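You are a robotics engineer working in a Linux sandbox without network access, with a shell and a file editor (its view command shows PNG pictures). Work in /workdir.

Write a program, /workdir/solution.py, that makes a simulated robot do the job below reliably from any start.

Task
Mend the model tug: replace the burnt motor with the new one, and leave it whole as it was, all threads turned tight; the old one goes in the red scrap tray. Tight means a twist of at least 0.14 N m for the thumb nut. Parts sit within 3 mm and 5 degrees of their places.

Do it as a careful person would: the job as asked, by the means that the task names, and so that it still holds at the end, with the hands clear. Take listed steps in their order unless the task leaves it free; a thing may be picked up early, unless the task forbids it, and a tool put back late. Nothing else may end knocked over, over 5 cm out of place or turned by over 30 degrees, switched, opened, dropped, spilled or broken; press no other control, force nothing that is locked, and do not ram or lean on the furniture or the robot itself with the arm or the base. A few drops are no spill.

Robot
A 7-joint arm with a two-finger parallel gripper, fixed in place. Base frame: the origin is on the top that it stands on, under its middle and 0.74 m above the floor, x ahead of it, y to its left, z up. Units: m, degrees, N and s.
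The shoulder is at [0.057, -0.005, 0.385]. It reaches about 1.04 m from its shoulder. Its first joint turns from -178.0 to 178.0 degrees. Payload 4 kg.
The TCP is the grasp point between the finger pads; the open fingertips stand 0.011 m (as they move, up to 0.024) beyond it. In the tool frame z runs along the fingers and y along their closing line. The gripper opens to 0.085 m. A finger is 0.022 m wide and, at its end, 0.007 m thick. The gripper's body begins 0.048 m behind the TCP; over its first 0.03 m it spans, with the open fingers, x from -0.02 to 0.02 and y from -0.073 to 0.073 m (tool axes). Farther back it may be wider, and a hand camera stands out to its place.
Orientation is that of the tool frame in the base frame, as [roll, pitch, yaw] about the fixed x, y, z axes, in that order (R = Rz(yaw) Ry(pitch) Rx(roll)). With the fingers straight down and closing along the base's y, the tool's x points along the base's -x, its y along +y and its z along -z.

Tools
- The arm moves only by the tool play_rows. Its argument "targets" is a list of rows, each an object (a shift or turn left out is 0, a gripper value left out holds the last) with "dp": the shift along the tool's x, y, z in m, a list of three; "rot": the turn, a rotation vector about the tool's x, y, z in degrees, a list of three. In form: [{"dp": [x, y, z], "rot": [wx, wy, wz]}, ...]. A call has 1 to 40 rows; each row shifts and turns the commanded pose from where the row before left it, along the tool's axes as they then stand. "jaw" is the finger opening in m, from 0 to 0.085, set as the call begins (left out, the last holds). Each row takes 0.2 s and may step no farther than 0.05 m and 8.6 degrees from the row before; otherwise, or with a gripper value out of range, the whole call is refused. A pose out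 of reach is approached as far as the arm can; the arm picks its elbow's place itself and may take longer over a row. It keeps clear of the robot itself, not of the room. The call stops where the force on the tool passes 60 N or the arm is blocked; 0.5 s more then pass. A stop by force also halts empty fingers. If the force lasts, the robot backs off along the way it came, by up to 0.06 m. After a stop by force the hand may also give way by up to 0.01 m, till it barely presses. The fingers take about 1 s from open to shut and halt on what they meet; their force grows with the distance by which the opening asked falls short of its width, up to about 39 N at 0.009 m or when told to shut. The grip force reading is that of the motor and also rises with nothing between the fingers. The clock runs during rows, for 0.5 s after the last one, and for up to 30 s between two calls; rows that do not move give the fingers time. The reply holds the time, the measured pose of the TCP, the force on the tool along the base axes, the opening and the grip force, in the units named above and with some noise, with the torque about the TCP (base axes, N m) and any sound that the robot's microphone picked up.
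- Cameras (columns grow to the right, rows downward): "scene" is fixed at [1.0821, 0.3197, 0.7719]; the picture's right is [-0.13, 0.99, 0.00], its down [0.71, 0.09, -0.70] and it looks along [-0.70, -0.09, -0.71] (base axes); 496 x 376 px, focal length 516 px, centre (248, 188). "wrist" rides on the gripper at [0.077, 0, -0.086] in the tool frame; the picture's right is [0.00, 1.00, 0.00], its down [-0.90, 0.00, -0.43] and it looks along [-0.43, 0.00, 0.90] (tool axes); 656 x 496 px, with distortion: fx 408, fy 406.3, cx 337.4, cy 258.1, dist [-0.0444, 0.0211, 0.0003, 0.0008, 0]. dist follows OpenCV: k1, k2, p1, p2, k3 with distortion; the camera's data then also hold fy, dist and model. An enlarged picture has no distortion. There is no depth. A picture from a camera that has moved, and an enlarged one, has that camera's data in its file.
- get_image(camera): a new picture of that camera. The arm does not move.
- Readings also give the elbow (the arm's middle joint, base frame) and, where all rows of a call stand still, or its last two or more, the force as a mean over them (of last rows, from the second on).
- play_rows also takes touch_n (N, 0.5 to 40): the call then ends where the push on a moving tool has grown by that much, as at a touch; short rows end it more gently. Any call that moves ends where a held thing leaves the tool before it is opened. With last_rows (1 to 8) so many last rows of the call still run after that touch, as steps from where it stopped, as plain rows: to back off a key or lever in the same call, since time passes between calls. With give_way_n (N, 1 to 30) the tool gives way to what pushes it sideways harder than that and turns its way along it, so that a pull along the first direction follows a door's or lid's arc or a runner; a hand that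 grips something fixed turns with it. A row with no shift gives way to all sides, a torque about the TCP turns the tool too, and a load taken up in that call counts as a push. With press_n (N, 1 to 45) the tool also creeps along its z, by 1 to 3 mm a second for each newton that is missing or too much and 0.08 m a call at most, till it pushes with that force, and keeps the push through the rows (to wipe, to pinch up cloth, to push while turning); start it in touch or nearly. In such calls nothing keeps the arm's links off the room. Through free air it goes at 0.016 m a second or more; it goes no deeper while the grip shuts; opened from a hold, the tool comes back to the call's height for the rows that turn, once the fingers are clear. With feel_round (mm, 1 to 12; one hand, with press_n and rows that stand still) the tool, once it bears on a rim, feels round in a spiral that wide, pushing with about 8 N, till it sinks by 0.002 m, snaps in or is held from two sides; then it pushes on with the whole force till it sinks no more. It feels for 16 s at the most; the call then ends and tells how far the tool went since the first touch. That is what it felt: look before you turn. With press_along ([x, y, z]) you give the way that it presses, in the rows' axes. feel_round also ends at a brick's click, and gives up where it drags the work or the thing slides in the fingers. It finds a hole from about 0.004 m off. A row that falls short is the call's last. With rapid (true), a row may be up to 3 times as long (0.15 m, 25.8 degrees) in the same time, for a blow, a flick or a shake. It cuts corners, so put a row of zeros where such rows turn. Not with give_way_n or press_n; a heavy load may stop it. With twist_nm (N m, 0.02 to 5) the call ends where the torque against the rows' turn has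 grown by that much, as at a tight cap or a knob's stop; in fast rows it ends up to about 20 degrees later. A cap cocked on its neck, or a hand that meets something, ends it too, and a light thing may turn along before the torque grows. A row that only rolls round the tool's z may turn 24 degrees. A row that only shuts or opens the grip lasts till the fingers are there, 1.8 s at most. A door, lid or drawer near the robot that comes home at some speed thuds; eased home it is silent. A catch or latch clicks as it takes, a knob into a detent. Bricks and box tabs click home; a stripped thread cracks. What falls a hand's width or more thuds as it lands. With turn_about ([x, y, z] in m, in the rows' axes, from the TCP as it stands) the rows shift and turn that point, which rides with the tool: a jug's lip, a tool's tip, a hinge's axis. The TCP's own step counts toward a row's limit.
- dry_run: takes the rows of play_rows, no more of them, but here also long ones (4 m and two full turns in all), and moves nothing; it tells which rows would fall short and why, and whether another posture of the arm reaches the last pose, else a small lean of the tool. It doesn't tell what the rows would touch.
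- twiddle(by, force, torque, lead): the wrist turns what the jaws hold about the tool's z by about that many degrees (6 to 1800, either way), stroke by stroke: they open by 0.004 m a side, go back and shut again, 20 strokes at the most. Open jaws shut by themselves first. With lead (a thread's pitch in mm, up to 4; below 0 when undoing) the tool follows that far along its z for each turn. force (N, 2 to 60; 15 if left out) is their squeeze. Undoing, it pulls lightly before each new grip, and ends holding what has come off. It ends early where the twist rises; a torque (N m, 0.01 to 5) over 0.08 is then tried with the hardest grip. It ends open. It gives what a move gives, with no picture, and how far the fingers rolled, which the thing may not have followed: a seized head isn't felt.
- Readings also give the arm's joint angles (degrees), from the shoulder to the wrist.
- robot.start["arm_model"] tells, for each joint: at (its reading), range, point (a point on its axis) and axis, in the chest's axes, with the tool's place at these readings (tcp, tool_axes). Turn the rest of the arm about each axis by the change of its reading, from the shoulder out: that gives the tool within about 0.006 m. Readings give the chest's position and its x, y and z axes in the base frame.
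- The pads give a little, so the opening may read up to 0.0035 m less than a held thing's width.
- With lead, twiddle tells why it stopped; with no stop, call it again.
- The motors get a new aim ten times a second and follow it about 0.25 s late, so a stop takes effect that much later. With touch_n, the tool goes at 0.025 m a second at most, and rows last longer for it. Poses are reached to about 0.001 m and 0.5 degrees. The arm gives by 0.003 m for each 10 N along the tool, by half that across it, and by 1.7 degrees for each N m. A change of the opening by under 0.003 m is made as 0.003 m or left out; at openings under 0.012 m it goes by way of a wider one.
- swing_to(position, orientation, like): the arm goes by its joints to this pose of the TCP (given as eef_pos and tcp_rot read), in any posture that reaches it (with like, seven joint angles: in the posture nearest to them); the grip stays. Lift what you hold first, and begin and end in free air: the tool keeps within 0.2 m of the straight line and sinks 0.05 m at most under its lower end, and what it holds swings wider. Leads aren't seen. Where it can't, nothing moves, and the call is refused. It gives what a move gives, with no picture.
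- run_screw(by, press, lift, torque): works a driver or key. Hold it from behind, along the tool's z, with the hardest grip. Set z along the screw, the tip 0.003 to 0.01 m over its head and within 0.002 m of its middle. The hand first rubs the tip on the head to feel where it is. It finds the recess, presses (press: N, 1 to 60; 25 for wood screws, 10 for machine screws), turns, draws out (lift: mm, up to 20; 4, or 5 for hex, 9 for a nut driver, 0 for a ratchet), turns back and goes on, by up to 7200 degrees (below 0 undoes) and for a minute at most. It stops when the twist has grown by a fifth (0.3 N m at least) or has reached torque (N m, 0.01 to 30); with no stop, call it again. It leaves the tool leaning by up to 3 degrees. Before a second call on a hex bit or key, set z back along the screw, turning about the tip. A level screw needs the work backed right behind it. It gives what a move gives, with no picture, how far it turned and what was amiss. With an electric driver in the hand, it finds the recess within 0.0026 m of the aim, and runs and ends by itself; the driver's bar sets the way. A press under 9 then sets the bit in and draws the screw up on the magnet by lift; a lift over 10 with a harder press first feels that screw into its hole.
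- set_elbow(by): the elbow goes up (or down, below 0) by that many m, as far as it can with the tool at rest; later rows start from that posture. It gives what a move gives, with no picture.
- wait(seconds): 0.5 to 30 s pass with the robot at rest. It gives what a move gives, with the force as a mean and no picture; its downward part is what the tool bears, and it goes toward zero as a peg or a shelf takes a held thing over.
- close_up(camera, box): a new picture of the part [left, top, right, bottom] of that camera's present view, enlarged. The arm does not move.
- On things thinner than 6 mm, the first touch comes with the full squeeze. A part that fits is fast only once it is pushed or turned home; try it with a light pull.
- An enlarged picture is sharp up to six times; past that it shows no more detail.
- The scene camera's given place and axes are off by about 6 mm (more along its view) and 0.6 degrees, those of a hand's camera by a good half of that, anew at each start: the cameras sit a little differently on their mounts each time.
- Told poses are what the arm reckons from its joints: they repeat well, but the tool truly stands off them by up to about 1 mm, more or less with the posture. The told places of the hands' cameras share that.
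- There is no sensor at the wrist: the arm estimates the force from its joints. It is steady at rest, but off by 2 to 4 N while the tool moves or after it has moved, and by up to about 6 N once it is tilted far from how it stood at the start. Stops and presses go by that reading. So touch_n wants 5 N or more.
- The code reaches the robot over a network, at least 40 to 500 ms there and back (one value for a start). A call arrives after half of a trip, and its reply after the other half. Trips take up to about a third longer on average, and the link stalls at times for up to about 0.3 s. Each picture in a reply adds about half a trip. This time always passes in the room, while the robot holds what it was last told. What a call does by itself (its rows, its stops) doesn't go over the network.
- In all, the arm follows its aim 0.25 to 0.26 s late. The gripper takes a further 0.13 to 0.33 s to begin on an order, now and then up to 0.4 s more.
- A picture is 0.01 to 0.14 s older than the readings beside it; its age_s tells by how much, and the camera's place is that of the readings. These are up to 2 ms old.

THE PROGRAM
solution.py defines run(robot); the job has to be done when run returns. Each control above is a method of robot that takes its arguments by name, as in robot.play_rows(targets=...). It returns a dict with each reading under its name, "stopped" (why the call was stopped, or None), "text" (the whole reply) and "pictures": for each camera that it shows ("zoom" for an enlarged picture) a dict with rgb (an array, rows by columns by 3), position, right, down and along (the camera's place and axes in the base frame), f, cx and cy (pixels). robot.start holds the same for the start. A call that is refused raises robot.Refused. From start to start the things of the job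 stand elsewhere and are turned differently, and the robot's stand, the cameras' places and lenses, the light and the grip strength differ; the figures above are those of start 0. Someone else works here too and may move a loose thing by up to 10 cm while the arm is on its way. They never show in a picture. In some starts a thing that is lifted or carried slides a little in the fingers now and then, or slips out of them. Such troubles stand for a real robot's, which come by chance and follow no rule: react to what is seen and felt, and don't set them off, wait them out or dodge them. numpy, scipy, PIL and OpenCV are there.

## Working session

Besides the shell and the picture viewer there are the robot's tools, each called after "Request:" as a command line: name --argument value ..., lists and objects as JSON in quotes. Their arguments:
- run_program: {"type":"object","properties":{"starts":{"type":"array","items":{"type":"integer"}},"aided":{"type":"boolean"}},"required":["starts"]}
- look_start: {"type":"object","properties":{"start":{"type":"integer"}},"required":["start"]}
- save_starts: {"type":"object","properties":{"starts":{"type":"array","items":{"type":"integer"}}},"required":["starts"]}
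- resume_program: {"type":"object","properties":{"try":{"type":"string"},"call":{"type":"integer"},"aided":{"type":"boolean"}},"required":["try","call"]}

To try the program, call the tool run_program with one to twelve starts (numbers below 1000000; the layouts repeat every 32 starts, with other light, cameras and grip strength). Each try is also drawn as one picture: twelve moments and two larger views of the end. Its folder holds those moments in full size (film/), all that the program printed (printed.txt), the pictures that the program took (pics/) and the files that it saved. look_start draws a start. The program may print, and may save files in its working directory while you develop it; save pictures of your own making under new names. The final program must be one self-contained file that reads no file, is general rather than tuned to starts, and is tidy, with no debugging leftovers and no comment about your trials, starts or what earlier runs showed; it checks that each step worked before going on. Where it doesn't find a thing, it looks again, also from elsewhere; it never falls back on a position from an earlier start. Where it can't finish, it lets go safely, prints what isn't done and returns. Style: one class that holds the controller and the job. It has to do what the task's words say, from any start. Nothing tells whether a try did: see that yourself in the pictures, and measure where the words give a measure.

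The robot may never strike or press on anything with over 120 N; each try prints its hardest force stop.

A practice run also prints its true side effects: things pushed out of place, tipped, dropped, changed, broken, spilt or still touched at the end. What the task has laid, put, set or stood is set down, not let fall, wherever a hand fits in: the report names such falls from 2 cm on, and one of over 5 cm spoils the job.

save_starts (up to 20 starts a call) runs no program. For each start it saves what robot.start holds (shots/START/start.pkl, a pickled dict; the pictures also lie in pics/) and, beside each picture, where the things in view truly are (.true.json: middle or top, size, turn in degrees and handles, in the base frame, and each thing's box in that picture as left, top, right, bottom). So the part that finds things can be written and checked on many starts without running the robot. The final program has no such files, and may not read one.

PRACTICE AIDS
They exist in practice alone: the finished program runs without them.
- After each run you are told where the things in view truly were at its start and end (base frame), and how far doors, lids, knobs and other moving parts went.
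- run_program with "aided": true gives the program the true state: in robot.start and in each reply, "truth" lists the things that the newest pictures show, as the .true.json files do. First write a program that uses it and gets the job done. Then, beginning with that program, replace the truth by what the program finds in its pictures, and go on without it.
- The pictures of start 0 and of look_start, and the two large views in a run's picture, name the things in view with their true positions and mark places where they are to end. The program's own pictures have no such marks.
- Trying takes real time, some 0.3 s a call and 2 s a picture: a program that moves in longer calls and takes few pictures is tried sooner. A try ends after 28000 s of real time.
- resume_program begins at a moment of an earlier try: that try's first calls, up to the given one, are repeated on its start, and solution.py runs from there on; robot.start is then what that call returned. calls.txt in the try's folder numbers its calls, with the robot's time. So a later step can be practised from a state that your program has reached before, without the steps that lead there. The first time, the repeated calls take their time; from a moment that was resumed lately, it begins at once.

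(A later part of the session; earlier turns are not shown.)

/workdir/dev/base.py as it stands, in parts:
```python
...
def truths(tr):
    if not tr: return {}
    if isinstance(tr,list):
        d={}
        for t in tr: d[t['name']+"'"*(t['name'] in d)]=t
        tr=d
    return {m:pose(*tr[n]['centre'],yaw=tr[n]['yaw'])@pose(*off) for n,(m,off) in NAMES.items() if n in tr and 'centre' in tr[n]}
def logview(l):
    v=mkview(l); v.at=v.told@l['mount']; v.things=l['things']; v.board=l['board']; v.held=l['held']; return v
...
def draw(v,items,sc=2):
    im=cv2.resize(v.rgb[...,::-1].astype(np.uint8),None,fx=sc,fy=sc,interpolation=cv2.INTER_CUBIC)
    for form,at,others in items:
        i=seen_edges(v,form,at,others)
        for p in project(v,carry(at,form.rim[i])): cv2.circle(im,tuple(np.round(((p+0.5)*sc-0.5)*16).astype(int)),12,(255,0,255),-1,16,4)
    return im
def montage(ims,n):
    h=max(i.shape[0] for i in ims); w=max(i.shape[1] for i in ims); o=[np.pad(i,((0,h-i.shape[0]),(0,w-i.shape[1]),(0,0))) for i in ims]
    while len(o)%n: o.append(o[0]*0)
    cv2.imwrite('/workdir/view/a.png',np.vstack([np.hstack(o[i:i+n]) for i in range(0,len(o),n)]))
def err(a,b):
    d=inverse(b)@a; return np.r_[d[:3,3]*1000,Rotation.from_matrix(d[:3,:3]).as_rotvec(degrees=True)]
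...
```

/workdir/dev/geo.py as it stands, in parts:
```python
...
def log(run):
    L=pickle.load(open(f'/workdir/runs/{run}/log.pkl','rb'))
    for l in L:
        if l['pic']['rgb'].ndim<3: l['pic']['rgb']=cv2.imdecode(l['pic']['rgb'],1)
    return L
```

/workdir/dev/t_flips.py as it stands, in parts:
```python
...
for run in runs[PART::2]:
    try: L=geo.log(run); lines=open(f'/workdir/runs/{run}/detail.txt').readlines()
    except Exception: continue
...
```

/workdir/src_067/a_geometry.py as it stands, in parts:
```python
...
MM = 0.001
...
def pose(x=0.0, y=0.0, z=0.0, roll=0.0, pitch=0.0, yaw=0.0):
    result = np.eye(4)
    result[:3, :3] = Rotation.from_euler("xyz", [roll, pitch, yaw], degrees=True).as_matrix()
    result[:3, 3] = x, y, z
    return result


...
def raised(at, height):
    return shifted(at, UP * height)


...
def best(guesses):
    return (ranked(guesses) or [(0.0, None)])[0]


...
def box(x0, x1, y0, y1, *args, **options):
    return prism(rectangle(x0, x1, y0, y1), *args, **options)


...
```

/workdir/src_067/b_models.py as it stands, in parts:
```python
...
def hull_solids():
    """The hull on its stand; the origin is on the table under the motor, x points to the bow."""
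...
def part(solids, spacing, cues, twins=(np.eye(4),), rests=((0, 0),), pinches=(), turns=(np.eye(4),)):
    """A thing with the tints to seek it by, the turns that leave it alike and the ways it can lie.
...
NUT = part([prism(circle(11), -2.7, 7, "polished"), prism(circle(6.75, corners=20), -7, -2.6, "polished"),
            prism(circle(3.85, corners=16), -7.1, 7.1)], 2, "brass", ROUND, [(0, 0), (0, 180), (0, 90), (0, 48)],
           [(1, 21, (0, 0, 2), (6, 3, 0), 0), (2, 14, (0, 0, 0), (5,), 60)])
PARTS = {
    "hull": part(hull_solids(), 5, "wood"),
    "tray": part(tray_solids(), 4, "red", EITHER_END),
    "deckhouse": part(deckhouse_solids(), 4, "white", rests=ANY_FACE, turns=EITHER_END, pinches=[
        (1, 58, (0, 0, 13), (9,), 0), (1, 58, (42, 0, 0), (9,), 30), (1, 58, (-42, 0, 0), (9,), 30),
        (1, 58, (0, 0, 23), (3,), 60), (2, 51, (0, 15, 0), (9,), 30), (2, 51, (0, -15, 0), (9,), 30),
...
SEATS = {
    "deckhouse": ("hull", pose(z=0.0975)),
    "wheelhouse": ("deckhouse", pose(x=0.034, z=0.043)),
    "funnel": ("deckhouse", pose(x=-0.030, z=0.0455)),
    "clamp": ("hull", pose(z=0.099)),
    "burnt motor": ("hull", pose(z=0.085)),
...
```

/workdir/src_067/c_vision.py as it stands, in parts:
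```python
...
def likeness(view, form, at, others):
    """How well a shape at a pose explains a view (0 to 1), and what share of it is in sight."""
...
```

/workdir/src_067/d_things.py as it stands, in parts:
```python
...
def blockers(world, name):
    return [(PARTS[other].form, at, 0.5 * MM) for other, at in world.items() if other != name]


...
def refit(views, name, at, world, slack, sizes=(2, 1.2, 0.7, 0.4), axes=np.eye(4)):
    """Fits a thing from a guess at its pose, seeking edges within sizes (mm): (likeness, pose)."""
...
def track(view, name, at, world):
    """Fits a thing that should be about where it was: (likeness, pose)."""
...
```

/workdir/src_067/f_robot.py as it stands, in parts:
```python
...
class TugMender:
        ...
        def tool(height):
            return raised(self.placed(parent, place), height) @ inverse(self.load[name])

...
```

```bash
cd /workdir && cat dev/geo.py | head -40; cat dev/kin.py; cat dev/t_kdrops.py; cat tools/kd.sh; cat dev/mock.py; cat tools/ed.py
```

```text
import numpy as np, cv2, pickle, json
np.set_printoptions(precision=4, suppress=True, linewidth=160)
def proj(c,P):
    P=np.asarray(P,float); q=(P-np.array(c['position']))@np.array([c['right'],c['down'],c['along']]).T
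    x,y=q[...,0]/q[...,2],q[...,1]/q[...,2]
    if 'dist' in c:
        k1,k2,p1,p2,k3=c['dist']; r=x*x+y*y; s=1+r*(k1+r*(k2+r*k3))
        x,y=x*s+2*p1*x*y+p2*(r+2*x*x),y*s+p1*(r+2*y*y)+2*p2*x*y
    return np.stack([c['f']*x+c['cx'],c.get('fy',c['f'])*y+c['cy']],-1)
def ray(c,uv):
    K=np.array([[c['f'],0,c['cx']],[0,c.get('fy',c['f']),c['cy']],[0,0,1]])
    x,y=cv2.undistortPoints(np.array([[uv]],float),K,np.array(c.get('dist',[0]*5),float))[0,0]
    d=x*np.array(c['right'])+y*np.array(c['down'])+np.array(c['along']); return np.array(c['position']),d/np.linalg.norm(d)
def onz(c,uv,z):
    o,d=ray(c,uv); return o+d*(z-o[2])/d[2]
def tri(obs):
    A=np.zeros((3,3)); b=np.zeros(3)
    for c,uv in obs:
        o,d=ray(c,uv); M=np.eye(3)-np.outer(d,d); A+=M; b+=M@o
    return np.linalg.solve(A,b)
def load(f):
    c=json.load(open(f[:-4]+'.json')); c['rgb']=cv2.imread(f)[...,::-1].copy(); return c
def start(s): return pickle.load(open(f'/workdir/shots/{s}/start.pkl','rb'))
def log(run):
    L=pickle.load(open(f'/workdir/runs/{run}/log.pkl','rb'))
    for l in L:
        if l['pic']['rgb'].ndim<3: l['pic']['rgb']=cv2.imdecode(l['pic']['rgb'],1)
    return L
"""kinematic mock of the robot: runs travel/plan of the real class, records the arm's clearances"""
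exec(open('/workdir/dev/arm.py').read().split("if __name__")[0])
exec(open('/workdir/dev/mock.py').read().split('\n',1)[1].split("if __name__")[0])
K=np.linspace(0,1,14)[:,None]
LQ=np.array([(x,.165+.193*t,.265*t) for x in np.linspace(-.25,.33,30) for t in np.linspace(0,1,16)])
def gaps(q,B):
    T,P,A=fk(q); s,e,w=carry(B,P[[1,3,5]]); X=np.r_[s+K*(e-s),e+K*(w-e)]
    shelf=np.hypot(np.maximum(.34-X[:,1],0),np.maximum(.745-X[:,2],0)).min()
    return 1000*(shelf-.046),1000*(np.linalg.norm(X[:,None]-LQ,axis=2).min()-.046),1000*(.565-X[:,1].max()-.046),1000*e[2]
def null(q):
    T,P,A=fk(q); return np.linalg.svd(np.r_[np.cross(A,T[:3,3]-P).T,A.T])[2][-1]
class Kin:
    Refused=KeyError
    def __init__(s,st,H):
        s.start=st; s.q=np.radians(st['joint angles']); s.cmd=fk(s.q)[0]; s.B=inverse(H); s.o=.085; s.log=[]; s.ev=[]; s.tag=''
    def rec(s): s.log.append((*gaps(s.q,s.B),swiv(s.q),s.tag))
    def reply(s,**k):
        T,P,A=fk(s.q)
        return {'t':0,'eef_pos':T[:3,3],'tcp_rot':Rotation.from_matrix(T[:3,:3]).as_euler('xyz',degrees=True),'opening':s.o,'joint angles':list(np.degrees(s.q)),'elbow':list(P[3]),'stopped':None,'chest position':[0,0,.385],**k}
    def play_rows(s,targets,jaw=None,**o):
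        if jaw is not None: s.o=jaw
        for r in targets:
            rot=np.radians(r.get('rot',[0,0,0])); dp=np.array(r.get('dp',[0,0,0]))
            s.cmd=s.cmd@nudge(np.r_[dp,rot])
            s.q=ik(s.q,s.cmd,np.r_[np.ones(6),.35 if abs(rot[2])>.27 else 1]); s.rec(); T=fk(s.q)[0]
            if distance(T,s.cmd)>.008 or turn_between(T,s.cmd)>5: s.cmd=T; s.ev.append('short'); return s.reply(**{'out of reach':1})
        return s.reply()
    def set_elbow(s,by):
        goal=max(8,.5*abs(swiv(s.q))); s.ev.append('e')
        for _ in range(100):
            if abs(swiv(s.q))<=goal: break
            n=null(s.q); c=min((s.q+.04*n,s.q-.04*n),key=lambda q:abs(swiv(q)))
            if (c<LIM[:,0]).any() or (c>LIM[:,1]).any(): break
            s.q=ik(c,s.cmd); s.rec()
        return s.reply()
    def swing_to(s,position,orientation,like):
        T=pose(*position,*orientation); q=ik(np.radians(np.array(like,float)),T,n=40); a=s.q; s.ev.append('swing')
        for k in np.linspace(0,1,12): s.q=a+k*(q-a); s.rec()
        s.cmd=T; return s.reply()
    def dry_run(s,targets):
        q,cmd=s.q,s.cmd
        for r in targets:
            step=np.r_[r['dp'],np.radians(r['rot'])]; n=int(max(np.linalg.norm(step[:3])/.05,np.linalg.norm(step[3:])/.15))+1
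            for k in range(1,n+1): t=cmd@nudge(step*k/n); q=ik(q,t)
            cmd=t; T=fk(q)[0]
            if distance(T,t)>.004 or turn_between(T,t)>3: return {'would fall short':1}
        return {}
    def wait(s,seconds): return s.reply()
def rig(s):
    m=mender(s); del m.reaches, m.unwind
    m.keep_out=[(f,m.board) for f in (LEAFLET,*([SHELF] if 'SHELF' in globals() else []))]
    R=m.robot=Kin(m.robot.start,m.board); m.note(R.reply()); m.aim=m.tool; R.rec(); return m
def k_survey(m):
    m.robot.tag='survey'; H=m.board; m.pass_mast(); m.unwind(); m.fly([at_height(m.aim,.32)]) if hasattr(m,'fly') else 0; m.travel(H@pose(z=.32,roll=180),.085)
    for yaw in (-80,80,0): m.travel(H@pose(z=.215,roll=180,yaw=yaw))
def k_locate(m,name):
    m.look=lambda:None; m.robot.tag='look '+name; at=m.world.pop(name); m.missing[name]=(at,{})
    try:
        m.look_at(at[:3,3],.2,0)
        for t in (50,-50): m.look_at(at[:3,3],.06+np.linalg.norm(PARTS[name].form.high),t)
    finally: m.world[name]=at; m.missing.clear()
def k_pick(m,name,grip):
    planned=m.world[name]@grip.at; opening,way=m.access(name,m.world[name],grip,slanting=True)
    hover=way*(m.headroom(name,planned,grip.width) if way is UP else RETREAT); m.shunned.append(planned)
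    m.travel(shifted(planned,hover),opening); m.move([planned]); m.set_jaw(grip.width); m.take_up(name)
    m.move([shifted(m.aim,UP*.015 if way is UP else hover)]); m.shunned.pop()
def k_put(m,name,parent,place):
    P=m.placed(parent,place); tool=P@inverse(m.load[name]); m.travel(raised(tool,.025)); m.move([tool]); m.let_go(m.width+.012); m.relocate(name,P)
    m.fly([raised(m.aim,m.headroom(name,m.aim,m.width))])
def k_bring(m,name,where,out):
    m.robot.tag=name+'>'+where; fails=0
    for k in range(10):
        try:
            if not m.held and m.is_at(name,where):
                if name in STUDS and where=='seat': k_screw(m,name)
                return True
            if not m.held and m.on_stud(name):
                m.unwind(); yaw=bearing(m.seat_of(name)[:3,3]-SHOULDER)+np.clip(m.roll_now(),-120,120)
                m.travel(m.over_nut(name,.035,yaw),NUT_OPENING); m.move([m.over_nut(name,.006,yaw)]); [(m.roll(m.joint+STROKE/2),m.roll(-STROKE)) for k in range(3)]; m.set_jaw(NUT_WIDTH)
                m.world[name]=raised(m.seat_of(name),THREAD); m.take_up(name)
            t=time.process_time(); mv=m.plan(name,None if m.held and fails>1 else where); t=time.process_time()-t
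            if not mv and where=='apart': return
            if not mv:
                tool,sh=m.plan_drag(name)
                if tool is None:
                    if 'way' in out: out.append('STUCK'); return False
                    out.append('way')
                    for other in ('deckhouse','clamp'):
                        if other!=name and other in m.world and m.is_at(other,'aside'): k_bring(m,other,'apart',out)
                    m.keep_out[0]=LEAFLET,m.board@pose(y=.02); continue
                m.travel(raised(tool,RETREAT),0.); m.move([tool]); m.move([shifted(tool,sh)]); m.fly([raised(m.aim,RETREAT)])
                m.relocate(name,shifted(m.world[name],sh)); out.append('drag'); continue
            g,parent,place=mv; P=m.placed(parent,place); a=m.things()[name]@g.at; b=P@g.at
            wy=lambda t:1000*carry(inverse(m.board),wrist(t)+SHOULDER)[1]
            out.append('%s t%.0f/%.0f y%.0f/%.0f%s'%(rel(m,P) if not parent else parent,180-lean(a),180-lean(b),wy(a),wy(b),' %.0fs'%t if t>3 else ''))
            if not m.held: k_pick(m,name,g)
            k_put(m,name,parent,place); fails=0
        except InterruptedError as e: out.append('!'+str(e)[:24]); fails=fails+1 if m.held else 0
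        except RuntimeError as e: out.append('!!'+str(e)[:24]); return False
    out.append('LOOP'); return False
def k_screw(m,name):
    m.robot.tag='screw '+name; m.unwind(); yaw=bearing(m.seat_of(name)[:3,3]-SHOULDER)+np.clip(m.roll_now(),-120,120)
    m.travel(m.over_nut(name,.035,yaw),NUT_OPENING); m.move([m.over_nut(name,.006,yaw)]); [(m.roll(m.joint-STROKE/2),m.roll(STROKE)) for k in range(3)]
def worst(R,first=0):
    L=R.log[first:]; o=[]
    for k,n in enumerate(('shelf','leaf','wall','elbow')):
        l=min(L,key=lambda l:l[k]); o.append('%s %.0f'%(n,l[k])+(' [%s]'%l[5] if l[k]<(40,40,40,400)[k] else ''))
    return ' '.join(o)+' swivel %.0f..%.0f'%(min(l[4] for l in L),max(l[4] for l in L))
"""t_kdrops.py name seed count : recovery from random lying poses, with the arm's kinematics"""
exec(open('/workdir/dev/kin.py').read())
import warnings; warnings.filterwarnings('ignore')
name,seed,count=sys.argv[1],int(sys.argv[2]),int(sys.argv[3]); ok=0; T=[]; G=[]; N=[]; E=0
ONLY=[int(a) for a in sys.argv[4:]]
for k in ONLY or range(count):
    rng=np.random.default_rng(seed*1000+k)
    s=int(rng.choice([1,4,8,12,16,0,13,28,30,9,2,3,5,20])); m=rig(s); R=m.robot; out=[]; H=m.board
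    m.swing(H@pose(z=.25,roll=180),[float(bearing(H[:3,3]-SHOULDER)),30,0,90,0,60,0]); w=m.world
    m.relocate('deckhouse',H@pose(rng.uniform(-.1,.1),-.145,.0355))
    for n in STUDS: w[n]=H@DECK_BERTHS[n]
    if name!='burnt motor': w['burnt motor']=H@pose(.235,.05,.024)
    if name in('fore nut','clamp'): w['new motor']=H@SEATS['new motor'][1]
    else: w['clamp']=H@pose(-.2,-.15,.014)
    th=PARTS[name]
    while True:
        rest=th.rests[rng.integers(min(len(th.rests),2 if name=='clamp' else 9))]; x,y=rng.uniform(-.17,.17),rng.normal(0,.075)
        if name=='new motor': x=rng.uniform(-.33,.1)
        level=MAT_TOP if abs(y)>0.04 or abs(x)>.145 or name=='clamp' else DECK_TOP
        at=resting(th.form,H@pose(x,y,yaw=rng.uniform(0,360))@rest,level)
        if -.19<y<.14 and m.has_room([(th.form,raised(at,0.6*MM))],m.obstacles(name),0.0002) and borne(m.obstacles(name),name,at[:3,3],level,0.002): break
    if ONLY:
        note=m.note
        def note2(r,m=m,note=note):
            note(r); print('     ',R.tag,rel(m,m.tool),'swivel %.0f'%swiv(R.q),np.degrees(R.q).round().astype(int).tolist(),'pred %.0f'%last_joint(m.tool),R.ev[-1:] , 'SHORT'*('out of reach' in r)); return r
        m.note=note2
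    m.relocate(name,at); t=time.process_time(); R.log=R.log[-1:]; R.ev=[]
    k_locate(m,name); r=k_bring(m,name,'tray' if name=='burnt motor' else 'seat' if name!='fore nut' else 'aside',out)
    if r: r=k_bring(m,name,'seat',out) if name=='fore nut' else r
    L=[l for l in R.log if not l[5].startswith('screw')]; R.log=L
    ok+=r; T.append(time.process_time()-t); g=np.min([l[:4] for l in L],0); G.append(g); N.append(len(out)); e=sum(o[0]=='!' for o in out); E+=e>0
    if not r or e or g[:3].min()<30: print(k,'s',s,rel(m,at),worst(R),'\n     ',' | '.join(out),' '.join(R.ev),flush=True)
G=np.array(G); print(name,ok,'of',count,'with errors',E,'moves %.2f'%np.mean(N),'shelf<5:',(G[:,0]<5).sum(),'leaf<5:',(G[:,1]<5).sum(),'min',G.min(0).round(),'time',np.percentile(T,[50,90,100]))
#!/bin/sh
export OMP_NUM_THREADS=1 OPENBLAS_NUM_THREADS=1 SRC=$1
cd /workdir; python dev/t_kdrops.py "new motor" 3 50; python dev/t_kdrops.py clamp 3 70; python dev/t_kdrops.py "fore nut" 2 70; echo done
exec(open('/workdir/dev/base.py').read())
def layout(s):
    T=json.load(open(glob.glob(f'/workdir/shots/{s}/pics/*scene.true.json')[0])); T=T if isinstance(T,list) else T.get('things',T)
    return truths({t['name']:t for t in T if 'centre' in t})
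def mender(s):
    st=geo.start(s); R=SimpleNamespace(start=st,Refused=KeyError); m=TugMender(R); tr=layout(s)
    H=at_height(tr['deckhouse'],0); m.board=H; m.world={'hull':H}
    for n,(p,seat) in SEATS.items():
        if n!='new motor': m.world[n]=m.world[p]@seat
    m.world['tray']=H@pose(.235,.05); m.world['new motor']=tr.get('new motor',H@pose(-.2,-.09,.02,yaw=50))
    m.fixtures+=[(BOARD,H),(TABLE,H)]; m.keep_out=[(LEAFLET,H)]
    m.bare=(abs(CELLS[...,0])<.37)&(CELLS[...,1]>-.205)&(CELLS[...,1]<.145)&~((abs(CELLS[...,0])<.13)&(abs(CELLS[...,1])<.06))
    m.reaches=lambda t:True; m.unwind=lambda:None; m.aim=m.tool=H@pose(z=.2,roll=180); m.joint=last_joint(m.tool)
    return m
def rel(m,at):
    d=inverse(m.board)@at; return '(%.0f %.0f %.0f|%.0f)'%(*d[:3,3]*1000,lean(d))
def bring(m,name,where,out):
    for k in range(6):
        if m.is_at(name,where): return True
        t=time.time(); mv=m.plan(name,where)
        if not mv:
            tool,sh=m.plan_drag(name)
            if tool is None: out.append('STUCK %.0fs'%(time.time()-t)); return False
            m.relocate(name,shifted(m.world[name],sh)); out.append('drag>%s t%.0f %.0fs'%(rel(m,m.world[name]),180-lean(tool),time.time()-t)); continue
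        g,parent,place=mv; a=m.world[name]@g.at; P=m.placed(parent,place); b=P@g.at
        out.append('%s>%s w%.0f c%.0f t%.0f/%.0f j%.0f/%.0f%s'%(name[:5],rel(m,P) if not parent else parent,g.width*1000,g.cost,180-lean(a),180-lean(b),last_joint(a),last_joint(b),' %.0fs'%(time.time()-t) if time.time()-t>1.5 else ''))
        m.relocate(name,P)
    out.append('LOOP'); return False
JOB=[('deckhouse','aside'),('fore nut','aside'),('aft nut','aside'),('clamp','aside'),('burnt motor','tray'),('new motor','seat'),('clamp','seat'),('fore nut','seat'),('aft nut','seat'),('deckhouse','seat')]
if __name__=='__main__' and len(sys.argv)>1: exec(sys.argv[1])
"""usage: from ed import sub; sub('f', old, new)"""
import glob
def sub(k,old,new,n=1):
    f=glob.glob(f'/workdir/src/{k}_*.py')[0] if len(k)==1 else k; s=open(f).read()
    assert s.count(old)==n,(s.count(old),old[:80]); open(f,'w').write(s.replace(old,new))
def between(k,a,b,new):
    f=glob.glob(f'/workdir/src/{k}_*.py')[0] if len(k)==1 else k; s=open(f).read()
    assert s.count(a)==1,(s.count(a),a); i=s.index(a); j=s.index(b,i+1); open(f,'w').write(s[:i]+new+s[j:])
```

```bash
cd /workdir && grep -n "hull\|see_nut" runs/068_start1040/detail.txt | grep "track\|see_nut" | sed -n 1,64p | cut -c1-150
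cat > dev/t_hull.py <<'E'
"""t_hull.py runs... : error of the logged hull fits against the truth, and the nut scores"""
import sys,glob,re; A=sys.argv[1:]; sys.argv=sys.argv[:1]
exec(open('/workdir/dev/base.py').read())
for run in A:
    L=geo.log(run); E=[]
    for line in open(f'/workdir/runs/{run}/detail.txt'):
        m=re.match(r'\s*[\d.]+ track #(\d+) hull \((.*?)\)\s+-> \[([\d.]+) \((.*?)\)',line)
        if not m: continue
        l=L[int(m[1])]; tr=truths(l['truth'])
        if 'hull' not in tr: continue
        P=lambda t:(lambda x:l['board']@pose(*np.multiply(x[:3],MM),*x[3:]))([float(k) for k in t.replace('|',' ').split()])
        E.append((int(m[1]),float(m[3]),*err(P(m[4]),tr['hull'])[[0,1,5]]))
    E=np.array(E); bad=E[np.hypot(E[:,2],E[:,3])>2.2]
    print(run,len(E),'median',np.median(E[:,2:],0),'sd',E[:,2:].std(0),'bad',[(int(b[0]),round(b[1],2),round(b[2],1),round(b[3],1)) for b in bad])
E
python dev/t_hull.py 068_start1040 068_start1038 $(ls runs | grep "^066\|^045")
```

```text
28: 119.7 track #11 hull (0.0 -0.0 0.0|0.0 0.0 -0.0)  -> [0.6975 (-0.3 -0.2 -0.0|0.0 -0.0 -0.2)]  
47: 144.2 track #15 hull (-0.3 -0.2 -0.0|0.0 -0.0 -0.2)  -> [0.6804 (-0.1 -0.1 -0.0|0.0 -0.0 0.0)]  
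48: 144.2 see_nut fore nut -> -0.0005305  
50: 150.4 track #16 hull (-0.1 -0.1 -0.0|0.0 -0.0 0.0)  -> [0.7612 (-1.4 0.1 -0.0|-0.0 -0.0 0.1)]  
51: 150.4 see_nut fore nut -> 0.0001867  
52: 166.1 track #17 hull (-1.4 0.1 -0.0|-0.0 -0.0 0.1)  -> [0.7543 (-1.7 0.4 -0.0|-0.0 -0.0 0.1)]  
53: 166.1 see_nut fore nut -> 0.001008  
54: 180.3 track #18 hull (-1.7 0.4 -0.0|-0.0 -0.0 0.1)  -> [0.7475 (-2.0 0.2 -0.0|-0.0 -0.0 0.2)]  
55: 180.3 see_nut fore nut !! InterruptedError('the fore nut is not on its stud')
65: 198.8 track #21 hull (-2.0 0.2 -0.0|-0.0 -0.0 0.2)  -> [0.7814 (-1.0 0.5 -0.0|-0.0 0.0 0.1)]  
72: 210.6 track #22 hull (-2.0 0.2 -0.0|-0.0 -0.0 0.2)  -> [0.7847 (-0.8 0.5 -0.0|-0.0 0.0 0.1)]  
73: 210.6 see_nut fore nut -> 0.0009303  
75: 216.7 track #23 hull (-0.8 0.5 -0.0|-0.0 0.0 0.1)  -> [0.5903 (-4.7 0.8 -0.0|-0.0 0.0 -0.2)]  
76: 216.7 see_nut fore nut !! InterruptedError('the fore nut is not on its stud')
88: 240.1 track #26 hull (-4.7 0.8 -0.0|-0.0 0.0 -0.2)  -> [0.7591 (-0.9 0.2 -0.0|-0.0 0.0 0.1)]  
96: 252.3 track #27 hull (-0.9 0.2 -0.0|-0.0 0.0 0.1)  -> [0.6869 (-0.6 0.1 -0.0|-0.0 0.0 0.1)]  
105: 264.9 track #29 hull (-0.6 0.1 -0.0|-0.0 0.0 0.1)  -> [0.702 (-0.6 1.8 -0.0|-0.0 0.0 0.7)]  
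106: 264.9 see_nut fore nut -> 0.000441  
108: 270.9 track #30 hull (-0.6 1.8 -0.0|-0.0 0.0 0.7)  -> [0.6825 (-2.4 1.6 -0.0|-0.0 0.0 1.0)]  
109: 270.9 see_nut fore nut -> 0.003367  
110: 286.2 track #31 hull (-2.4 1.6 -0.0|-0.0 0.0 1.0)  -> [0.7609 (-1.8 1.5 -0.0|-0.0 0.0 0.9)]  
111: 286.2 see_nut fore nut -> 0.00288  
112: 300.4 track #32 hull (-1.8 1.5 -0.0|-0.0 0.0 0.9)  -> [0.7462 (-1.8 1.9 -0.0|-0.0 0.0 1.0)]  
113: 300.4 see_nut fore nut -> 0.003526  
114: 314.7 track #33 hull (-1.8 1.9 -0.0|-0.0 0.0 1.0)  -> [0.7513 (-2.1 1.7 -0.0|-0.0 0.0 1.0)]  
115: 314.7 see_nut fore nut !! InterruptedError('the fore nut is not on its stud')
125: 334.0 track #35 hull (-2.1 1.7 -0.0|-0.0 0.0 1.0)  -> [0.6686 (-1.0 2.4 -0.0|-0.0 0.0 1.0)]  
132: 346.4 track #37 hull (-2.1 1.7 -0.0|-0.0 0.0 1.0)  -> [0.7843 (-1.0 1.9 -0.0|-0.0 0.0 0.9)]  
133: 346.4 see_nut fore nut -> 0.003525  
135: 352.6 track #38 hull (-1.0 1.9 -0.0|-0.0 0.0 0.9)  -> [0.5793 (-4.6 2.8 -0.0|-0.0 0.0 0.7)]  
136: 352.6 see_nut fore nut -> 0.007422  
140: 368.9 track #39 hull (-4.6 2.8 -0.0|-0.0 0.0 0.7)  -> [0.7532 (-1.5 2.3 -0.0|-0.0 0.0 1.3)]  
141: 368.9 see_nut fore nut -> 0.004733  
149: 387.8 track #40 hull (-1.5 2.3 -0.0|-0.0 0.0 1.3)  -> [0.5531 (-0.9 2.2 -0.0|-0.0 0.0 0.8)]  
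152: 394.4 track #41 hull (-0.9 2.2 -0.0|-0.0 0.0 0.8)  -> [0.5739 (-0.9 2.0 -0.0|-0.0 0.0 0.9)]  
157: 397.2 track #42 hull (-0.9 2.0 -0.0|-0.0 0.0 0.9)  -> [0.6623 (-1.0 2.2 -0.0|-0.0 0.0 1.3)]  
158: 397.2 see_nut aft nut -> -0.0003304  
160: 404.8 track #43 hull (-1.0 2.2 -0.0|-0.0 0.0 1.3)  -> [0.7175 (-1.0 2.5 -0.0|-0.0 0.0 1.3)]  
161: 404.8 see_nut aft nut -> -0.0007211  
162: 419.0 track #44 hull (-1.0 2.5 -0.0|-0.0 0.0 1.3)  -> [0.7164 (-1.1 2.2 -0.0|-0.0 0.0 1.2)]  
163: 419.0 see_nut aft nut -> 0.0005535  
164: 432.8 track #45 hull (-1.1 2.2 -0.0|-0.0 0.0 1.2)  -> [0.7214 (-0.6 1.9 -0.0|-0.0 0.0 1.2)]  
165: 432.8 see_nut aft nut -> 0.001353  
166: 446.5 track #46 hull (-0.6 1.9 -0.0|-0.0 0.0 1.2)  -> [0.6959 (-0.7 2.0 -0.0|-0.0 0.0 1.2)]  
167: 446.5 see_nut aft nut -> 0.002173  
168: 460.7 track #47 hull (-0.7 2.0 -0.0|-0.0 0.0 1.2)  -> [0.7068 (-1.1 1.9 -0.0|-0.0 0.0 1.2)]  
169: 460.7 see_nut aft nut -> 0.00303  
170: 474.8 track #48 hull (-1.1 1.9 -0.0|-0.0 0.0 1.2)  -> [0.7014 (-0.6 2.2 -0.0|-0.0 0.0 1.3)]  
171: 474.8 see_nut aft nut -> 0.003822  
172: 489.0 track #49 hull (-0.6 2.2 -0.0|-0.0 0.0 1.3)  -> [0.7175 (-0.7 2.1 -0.0|-0.0 0.0 1.3)]  
173: 489.0 see_nut aft nut -> 0.004873  
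181: 513.8 track #50 hull (-0.7 2.1 -0.0|-0.0 0.0 1.3)  -> [0.7684 (-0.3 2.2 -0.0|-0.0 0.0 1.2)]  
184: 520.1 track #51 hull (-0.3 2.2 -0.0|-0.0 0.0 1.2)  -> [0.7778 (-0.4 2.0 -0.0|-0.0 0.0 1.2)]  
190: 522.8 track #52 hull (-0.4 2.0 -0.0|-0.0 0.0 1.2)  -> [0.7323 (-0.7 2.3 -0.0|-0.0 0.0 1.1)]  
206: 547.2 track #56 hull (-0.7 2.3 -0.0|-0.0 0.0 1.1)  -> [0.7434 (-0.8 2.1 -0.0|-0.0 0.0 1.2)]  
232: 591.1 track #62 hull (-0.8 2.1 -0.0|-0.0 0.0 1.2)  -> [0.7694 (-0.9 2.0 -0.0|-0.0 0.0 1.2)]  
235: 595.3 track #63 hull (-0.9 2.0 -0.0|-0.0 0.0 1.2)  -> [0.735 (-0.7 2.0 -0.0|-0.0 0.0 1.2)]  
238: 602.6 track #64 hull (-0.7 2.0 -0.0|-0.0 0.0 1.2)  -> [0.7198 (-0.6 2.3 -0.0|-0.0 0.0 1.2)]  
252: 618.1 track #67 hull (-0.6 2.3 -0.0|-0.0 0.0 1.2)  -> [0.7372 (-0.8 2.0 -0.0|-0.0 0.0 1.1)]  
255: 620.0 track #68 hull (-0.8 2.0 -0.0|-0.0 0.0 1.1)  -> [0.74 (-0.8 2.1 -0.0|-0.0 0.0 1.1)]  
258: 626.7 track #69 hull (-0.8 2.1 -0.0|-0.0 0.0 1.1)  -> [0.746 (-0.7 2.1 -0.0|-0.0 0.0 1.1)]  
264: 629.6 track #70 hull (-0.7 2.1 -0.0|-0.0 0.0 1.1)  -> [0.6907 (-1.1 2.1 -0.0|-0.0 0.0 1.0)]  
273: 641.2 track #72 hull (-1.1 2.1 -0.0|-0.0 0.0 1.0)  -> [0.6908 (-0.8 2.3 -0.0|-0.0 0.0 1.1)]  
276: 645.5 track #73 hull (-0.8 2.3 -0.0|-0.0 0.0 1.1)  -> [0.7019 (-1.0 2.2 -0.0|-0.0 0.0 1.2)]  
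068_start1040 72 median [0.3  1.08 0.05] sd [0.9  0.43 0.13] bad [(23, np.float64(0.59), np.float64(-4.0), np.float64(1.9)), (30, np.float64(0.68), np.float64(-1.7), np.float64(1.7)), (38, np.float64(0.58), np.float64(-3.9), np.float64(2.0))]
068_start1038 60 median [ 0.17  0.34 -0.77] sd [0.31 0.54 0.12] bad []
066_start11 61 median [-0.14 -1.23 -0.41] sd [0.58 0.47 0.26] bad [(66, np.float64(0.76), np.float64(-0.9), np.float64(-2.1)), (67, np.float64(0.73), np.float64(-1.1), np.float64(-2.0)), (71, np.float64(0.71), np.float64(-0.8), np.float64(-2.2)), (72, np.float64(0.73), np.float64(-1.1), np.float64(-2.0)), (73, np.float64(0.73), np.float64(-1.0), np.float64(-2.0)), (76, np.float64(0.64), np.float64(-0.8), np.float64(-2.1)), (77, np.float64(0.65), np.float64(-1.1), np.float64(-2.1))]
066_start17 68 median [ 0.86 -0.71  0.04] sd [0.39 0.34 0.11] bad []
066_start2 65 median [0.88 0.07 0.2 ] sd [0.36 0.47 0.11] bad [(20, np.float64(0.64), np.float64(0.6), np.float64(2.5))]
066_start22 67 median [ 0.85 -0.49 -0.8 ] sd [0.47 0.52 0.35] bad [(11, np.float64(0.66), np.float64(1.7), np.float64(1.8)), (159, np.float64(0.66), np.float64(1.8), np.float64(1.9))]
066_start27 63 median [-0.96  0.04  0.9 ] sd [0.42 0.58 0.13] bad []
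066_start30 60 median [ 0.17 -0.82  0.4 ] sd [0.41 0.26 0.27] bad []
066_start31 64 median [-2.04  1.28  0.  ] sd [0.69 0.4  0.31] bad [(11, np.float64(0.76), np.float64(-2.9), np.float64(1.2)), (15, np.float64(0.7), np.float64(-2.9), np.float64(1.1)), (23, np.float64(0.61), np.float64(-2.1), np.float64(1.5)), (24, np.float64(0.61), np.float64(-1.9), np.float64(1.3)), (25, np.float64(0.73), np.float64(-2.1), np.float64(1.2)), (34, np.float64(0.79), np.float64(-1.8), np.float64(1.6)), (35, np.float64(0.78), np.float64(-1.8), np.float64(1.5)), (39, np.float64(0.8), np.float64(-2.0), np.float64(1.9)), (50, np.float64(0.81), np.float64(-1.9), np.float64(1.6)), (51, np.float64(0.78), np.float64(-2.2), np.float64(2.0)), (52, np.float64(0.78), np.float64(-2.1), np.float64(1.8)), (53, np.float64(0.78), np.float64(-2.0), np.float64(2.0)), (73, np.float64(0.78), np.float64(-3.1), np.float64(1.4)), (74, np.float64(0.77), np.float64(-3.3), np.float64(1.5)), (75, np.float64(0.77), np.float64(-4.0), np.float64(1.2)), (90, np.float64(0.78), np.float64(-2.2), np.float64(1.3)), (91, np.float64(0.79), np.float64(-2.0), np.float64(1.3)), (92, np.float64(0.78), np.float64(-2.2), np.float64(1.4)), (93, np.float64(0.76), np.float64(-1.7), np.float64(1.7)), (95, np.float64(0.72), np.float64(-2.1), np.float64(1.4)), (96, np.float64(0.74), np.float64(-1.6), np.float64(1.6)), (99, np.float64(0.62), np.float64(-1.7), np.float64(1.5)), (102, np.float64(0.7), np.float64(-1.6), np.float64(1.6)), (103, np.float64(0.73), np.float64(-2.3), np.float64(1.1)), (104, np.float64(0.71), np.float64(-2.3), np.float64(1.8)), (105, np.float64(0.72), np.float64(-2.4), np.float64(1.7)), (112, np.float64(0.77), np.float64(-2.0), np.float64(1.4)), (118, np.float64(0.69), np.float64(-2.3), np.float64(0.6)), (120, np.float64(0.69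), np.float64(-2.4), np.float64(0.8)), (121, np.float64(0.72), np.float64(-1.8), np.float64(1.5)), (122, np.float64(0.81), np.float64(-1.9), np.float64(1.8)), (123, np.float64(0.72), np.float64(-2.0), np.float64(1.6)), (124, np.float64(0.7), np.float64(-3.0), np.float64(1.9)), (125, np.float64(0.72), np.float64(-2.6), np.float64(1.2)), (126, np.float64(0.72), np.float64(-2.6), np.float64(1.3)), (127, np.float64(0.7), np.float64(-2.9), np.float64(1.1)), (128, np.float64(0.71), np.float64(-3.2), np.float64(1.3)), (129, np.float64(0.76), np.float64(-2.2), np.float64(1.1)), (130, np.float64(0.73), np.float64(-2.8), np.float64(1.4)), (131, np.float64(0.76), np.float64(-2.1), np.float64(1.3)), (132, np.float64(0.64), np.float64(-2.6), np.float64(1.1)), (133, np.float64(0.77), np.float64(-2.3), np.float64(1.1)), (134, np.float64(0.83), np.float64(-2.7), np.float64(1.6)), (139, np.float64(0.77), np.float64(-2.8), np.float64(1.1))]
066_start5 61 median [-0.9   0.63  0.31] sd [0.39 0.23 0.42] bad []
```

```bash
cd /workdir && cat > /tmp/a.py <<'E'
exec(open('/workdir/dev/base.py').read())
L=geo.log('068_start1040'); ims=[]
for i in (23,18):
    v=logview(L[i]); W=v.things; B=v.board
    s,at=track(v,'hull',W['hull'],W); print(i,s,err(at,B))
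    for st in (at,B@pose(-0.0009,0.0003,yaw=0.1)):
        print('   ',likeness(v,PARTS['hull'].form,st,blockers(W,'hull')))
        items=[(PARTS['hull'].form,st,blockers(W,'hull')+v.screens),(NUT.form,raised(st@SEATS['fore nut'][1],0.0017),v.screens),(NUT.form,st@SEATS['aft nut'][1],v.screens)]
        ims.append(draw(v,items,1.5))
montage(ims,2)
E
python /tmp/a.py
```

```text
23 0.5903271664654078 [-4.7   0.82 -0.   -0.    0.   -0.18]
    (np.float64(0.5903271664654078), np.float64(0.3128555176336746))
    (np.float64(0.40914148850242754), np.float64(0.31108597285067874))
18 0.7474718711762811 [-2.02  0.21 -0.   -0.   -0.    0.19]
    (np.float64(0.7474718711762811), np.float64(0.35160575858250276))
    (np.float64(0.6860359936624537), np.float64(0.35437430786268))
```

View /workdir/view/a.png

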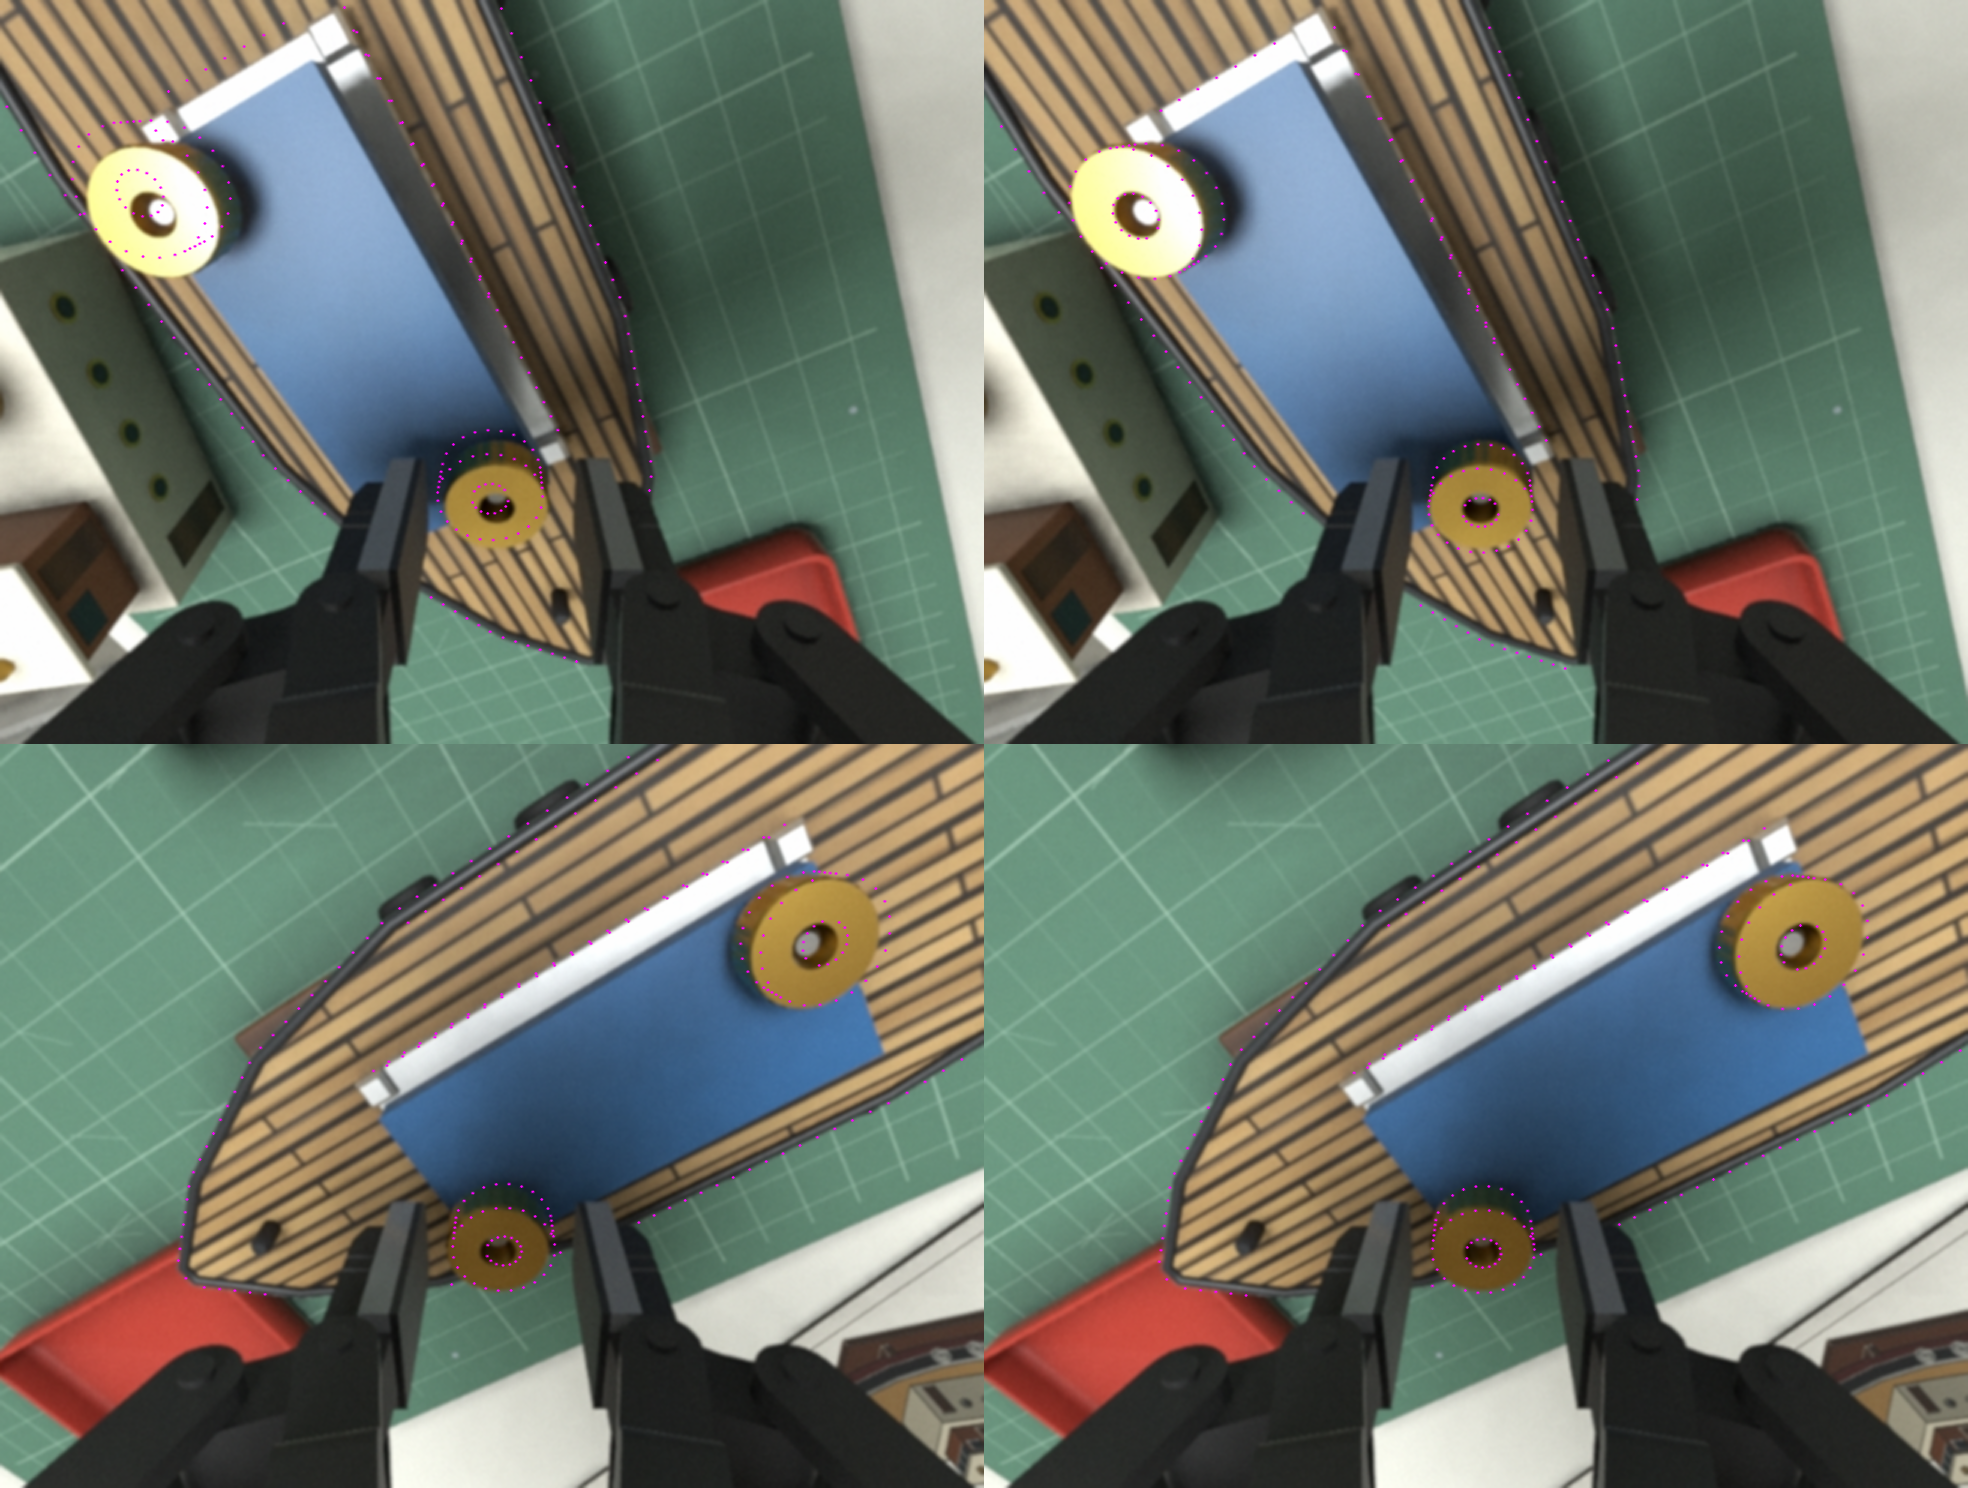

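```bash
cd /workdir
ls -d runs/*/log.pkl | tr '\n' ' '
cat > dev/t_stud.py <<'E'
"""t_stud.py runs... : replays the see_nut views with the hull alone and with the clamp on it"""
import sys,glob,re; A=sys.argv[1:]; sys.argv=sys.argv[:1]
exec(open('/workdir/dev/base.py').read())
S=SEATS['clamp'][1]
PARTS['both']=part(hull_solids()+[box(-50,50,-22,22,-3.95,3.95,'blue',at=S)],5,'wood')
PARTS['both3']=part(hull_solids()+[box(-50,50,-22,22,-3.95,3.95,'blue',at=S)],4,'wood')
def nut(v,name,H,W):
    W=W|{'hull':H}; seat=H@SEATS[name][1]
    s,at=best(refit([v],name,raised(seat,z*MM),W,(0.2,0.2,2,0,0,0)) for z in (0,2,4,6))
    return s,(at[2,3]-seat[2,3])/MM
out={}
for run in A:
    L=geo.log(run); lines=open(f'/workdir/runs/{run}/detail.txt').read().split('\n'); R=[]
    for a,b in zip(lines,lines[1:]):
        m=re.match(r'\s*[\d.]+ track #(\d+) hull',a); k=re.match(r'\s*[\d.]+ see_nut (\w+ nut)',b)
        if not(m and k): continue
        v=logview(L[int(m[1])]); W=v.things; name=k[1]; row=[int(m[1]),name=='fore nut',v.tool[2,3]<0.15]
        for model in ('hull','both'):
            others={n:a for n,a in W.items() if n!='hull' and (model=='hull' or n!='clamp')}
            s,H=track(v,model,W['hull'],others); moved={n:H@inverse(W['hull'])@a if n in('clamp','fore nut','aft nut','new motor','burnt motor') else a for n,a in W.items()}
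            row+=[s,*err(H,v.board)[[0,1,5]],*nut(v,name,H,moved)]
        R.append(row)
    R=np.array(R,float); out[run]=R
    print(run,len(R),*['| %s hull %.2f nut min %.2f med %.2f step x %.2f y %.2f max %.1f'%(n,R[:,i].min(),R[:,i+4].min(),np.median(R[:,i+4]),*np.diff(R[:,i+1:i+3],axis=0).std(0),abs(np.diff(R[:,i+1:i+3],axis=0)).max()) for n,i in(('hull',3),('both',9))],flush=True)
pickle.dump(out,open('/tmp/stud_%s.pkl'%A[0],'wb'))
E
export OMP_NUM_THREADS=1 OPENBLAS_NUM_THREADS=1
(python dev/t_stud.py 068_start1040 068_start1038 066_start11 066_start17 066_start2 > /tmp/o1 2>&1 &  python dev/t_stud.py 066_start22 066_start27 066_start30 066_start31 066_start5 > /tmp/o2 2>&1; wait); cat /tmp/o1 /tmp/o2
```

```text
runs/019_start0/log.pkl runs/019_start11/log.pkl runs/019_start12/log.pkl runs/019_start16/log.pkl runs/019_start2/log.pkl runs/019_start3/log.pkl runs/019_start4/log.pkl runs/019_start5/log.pkl runs/019_start6/log.pkl runs/019_start7/log.pkl runs/019_start8/log.pkl runs/019_start9/log.pkl runs/020_start36/log.pkl runs/020_start37/log.pkl runs/020_start4/log.pkl runs/020_start44/log.pkl runs/020_start48/log.pkl runs/020_start50/log.pkl runs/022_start53/log.pkl runs/023_start102/log.pkl runs/023_start105/log.pkl runs/023_start99/log.pkl runs/024_start0/log.pkl runs/025_start0/log.pkl runs/026_start37/log.pkl runs/026_start6/log.pkl runs/027_start1/log.pkl runs/027_start3/log.pkl runs/027_start4/log.pkl runs/027_start5/log.pkl runs/027_start8/log.pkl runs/028_start0/log.pkl runs/028_start4/log.pkl runs/029_start2/log.pkl runs/030_start131/log.pkl runs/030_start146/log.pkl runs/034_start211/log.pkl runs/035_start2/log.pkl runs/035_start5/log.pkl runs/036_start0/log.pkl runs/036_start1/log.pkl runs/036_start11/log.pkl runs/036_start2/log.pkl runs/036_start4/log.pkl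 runs/036_start5/log.pkl runs/036_start7/log.pkl runs/036_start9/log.pkl runs/037_start2/log.pkl runs/037_start5/log.pkl runs/037_start7/log.pkl runs/038_start0/log.pkl runs/038_start1/log.pkl runs/038_start3/log.pkl runs/038_start5/log.pkl runs/039_start1/log.pkl runs/039_start5/log.pkl runs/040_start1/log.pkl runs/040_start5/log.pkl runs/041_start258/log.pkl runs/041_start268/log.pkl runs/041_start271/log.pkl runs/041_start276/log.pkl runs/041_start278/log.pkl runs/041_start279/log.pkl runs/042_start257/log.pkl runs/043_start257/log.pkl runs/044_start257/log.pkl runs/046_start257/log.pkl runs/046_start276/log.pkl runs/046_start290/log.pkl runs/046_start307/log.pkl runs/047_start276/log.pkl runs/047_start307/log.pkl runs/048_start1/log.pkl runs/049_start1/log.pkl runs/050_start276/log.pkl runs/050_start307/log.pkl runs/053_start1017/log.pkl runs/054_start1017/log.pkl runs/055_start1017/log.pkl runs/057_start1017/log.pkl runs/058_start1025/log.pkl runs/059_start1025/log.pkl runs/060_start1/log.pkl runs/061_start1/log.pkl runs/062_start2/log.pkl runs/063_start2/log.pkl runs/064_start1025/log.pkl runs/065_start14/log.pkl runs/065_start20/log.pkl runs/065_start25/log.pkl runs/065_start3/log.pkl runs/065_start30/log.pkl runs/065_start9/log.pkl runs/066_start11/log.pkl runs/066_start17/log.pkl runs/066_start2/log.pkl runs/066_start22/log.pkl runs/066_start27/log.pkl runs/066_start30/log.pkl runs/066_start31/log.pkl runs/066_start5/log.pkl runs/068_start1038/log.pkl runs/068_start1040/log.pkl 068_start1040 44 | hull hull 0.56 nut min 0.39 med 0.77 step x 1.22 y 0.39 max 4.1 | both hull 0.52 nut min 0.41 med 0.77 step x 1.07 y 0.49 max 3.7
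068_start1038 38 | hull hull 0.63 nut min 0.62 med 0.78 step x 0.32 y 0.35 max 1.1 | both hull 0.64 nut min 0.33 med 0.78 step x 0.98 y 0.36 max 4.1
066_start11 38 | hull hull 0.54 nut min 0.56 med 0.76 step x 0.64 y 0.39 max 1.7 | both hull 0.59 nut min 0.56 med 0.75 step x 0.78 y 0.40 max 2.5
066_start17 38 | hull hull 0.64 nut min 0.59 med 0.76 step x 0.25 y 0.26 max 0.6 | both hull 0.68 nut min 0.60 med 0.76 step x 0.26 y 0.22 max 0.6
066_start2 39 | hull hull 0.64 nut min 0.38 med 0.79 step x 0.21 y 0.41 max 2.2 | both hull 0.61 nut min 0.66 med 0.79 step x 0.24 y 0.27 max 0.7
066_start22 38 | hull hull 0.57 nut min 0.61 med 0.77 step x 0.22 y 0.30 max 0.7 | both hull 0.54 nut min 0.61 med 0.77 step x 0.17 y 0.29 max 0.7
066_start27 38 | hull hull 0.62 nut min 0.61 med 0.79 step x 0.47 y 0.58 max 2.0 | both hull 0.58 nut min 0.64 med 0.79 step x 0.33 y 0.57 max 2.0
066_start30 38 | hull hull 0.65 nut min 0.64 med 0.79 step x 0.26 y 0.26 max 0.8 | both hull 0.66 nut min 0.65 med 0.78 step x 0.21 y 0.25 max 0.7
066_start31 38 | hull hull 0.62 nut min 0.60 med 0.78 step x 0.62 y 0.30 max 1.9 | both hull 0.66 nut min 0.61 med 0.78 step x 0.58 y 0.30 max 1.7
066_start5 38 | hull hull 0.62 nut min 0.57 med 0.77 step x 0.42 y 0.25 max 1.0 | both hull 0.57 nut min 0.58 med 0.76 step x 0.39 y 0.33 max 1.2
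```

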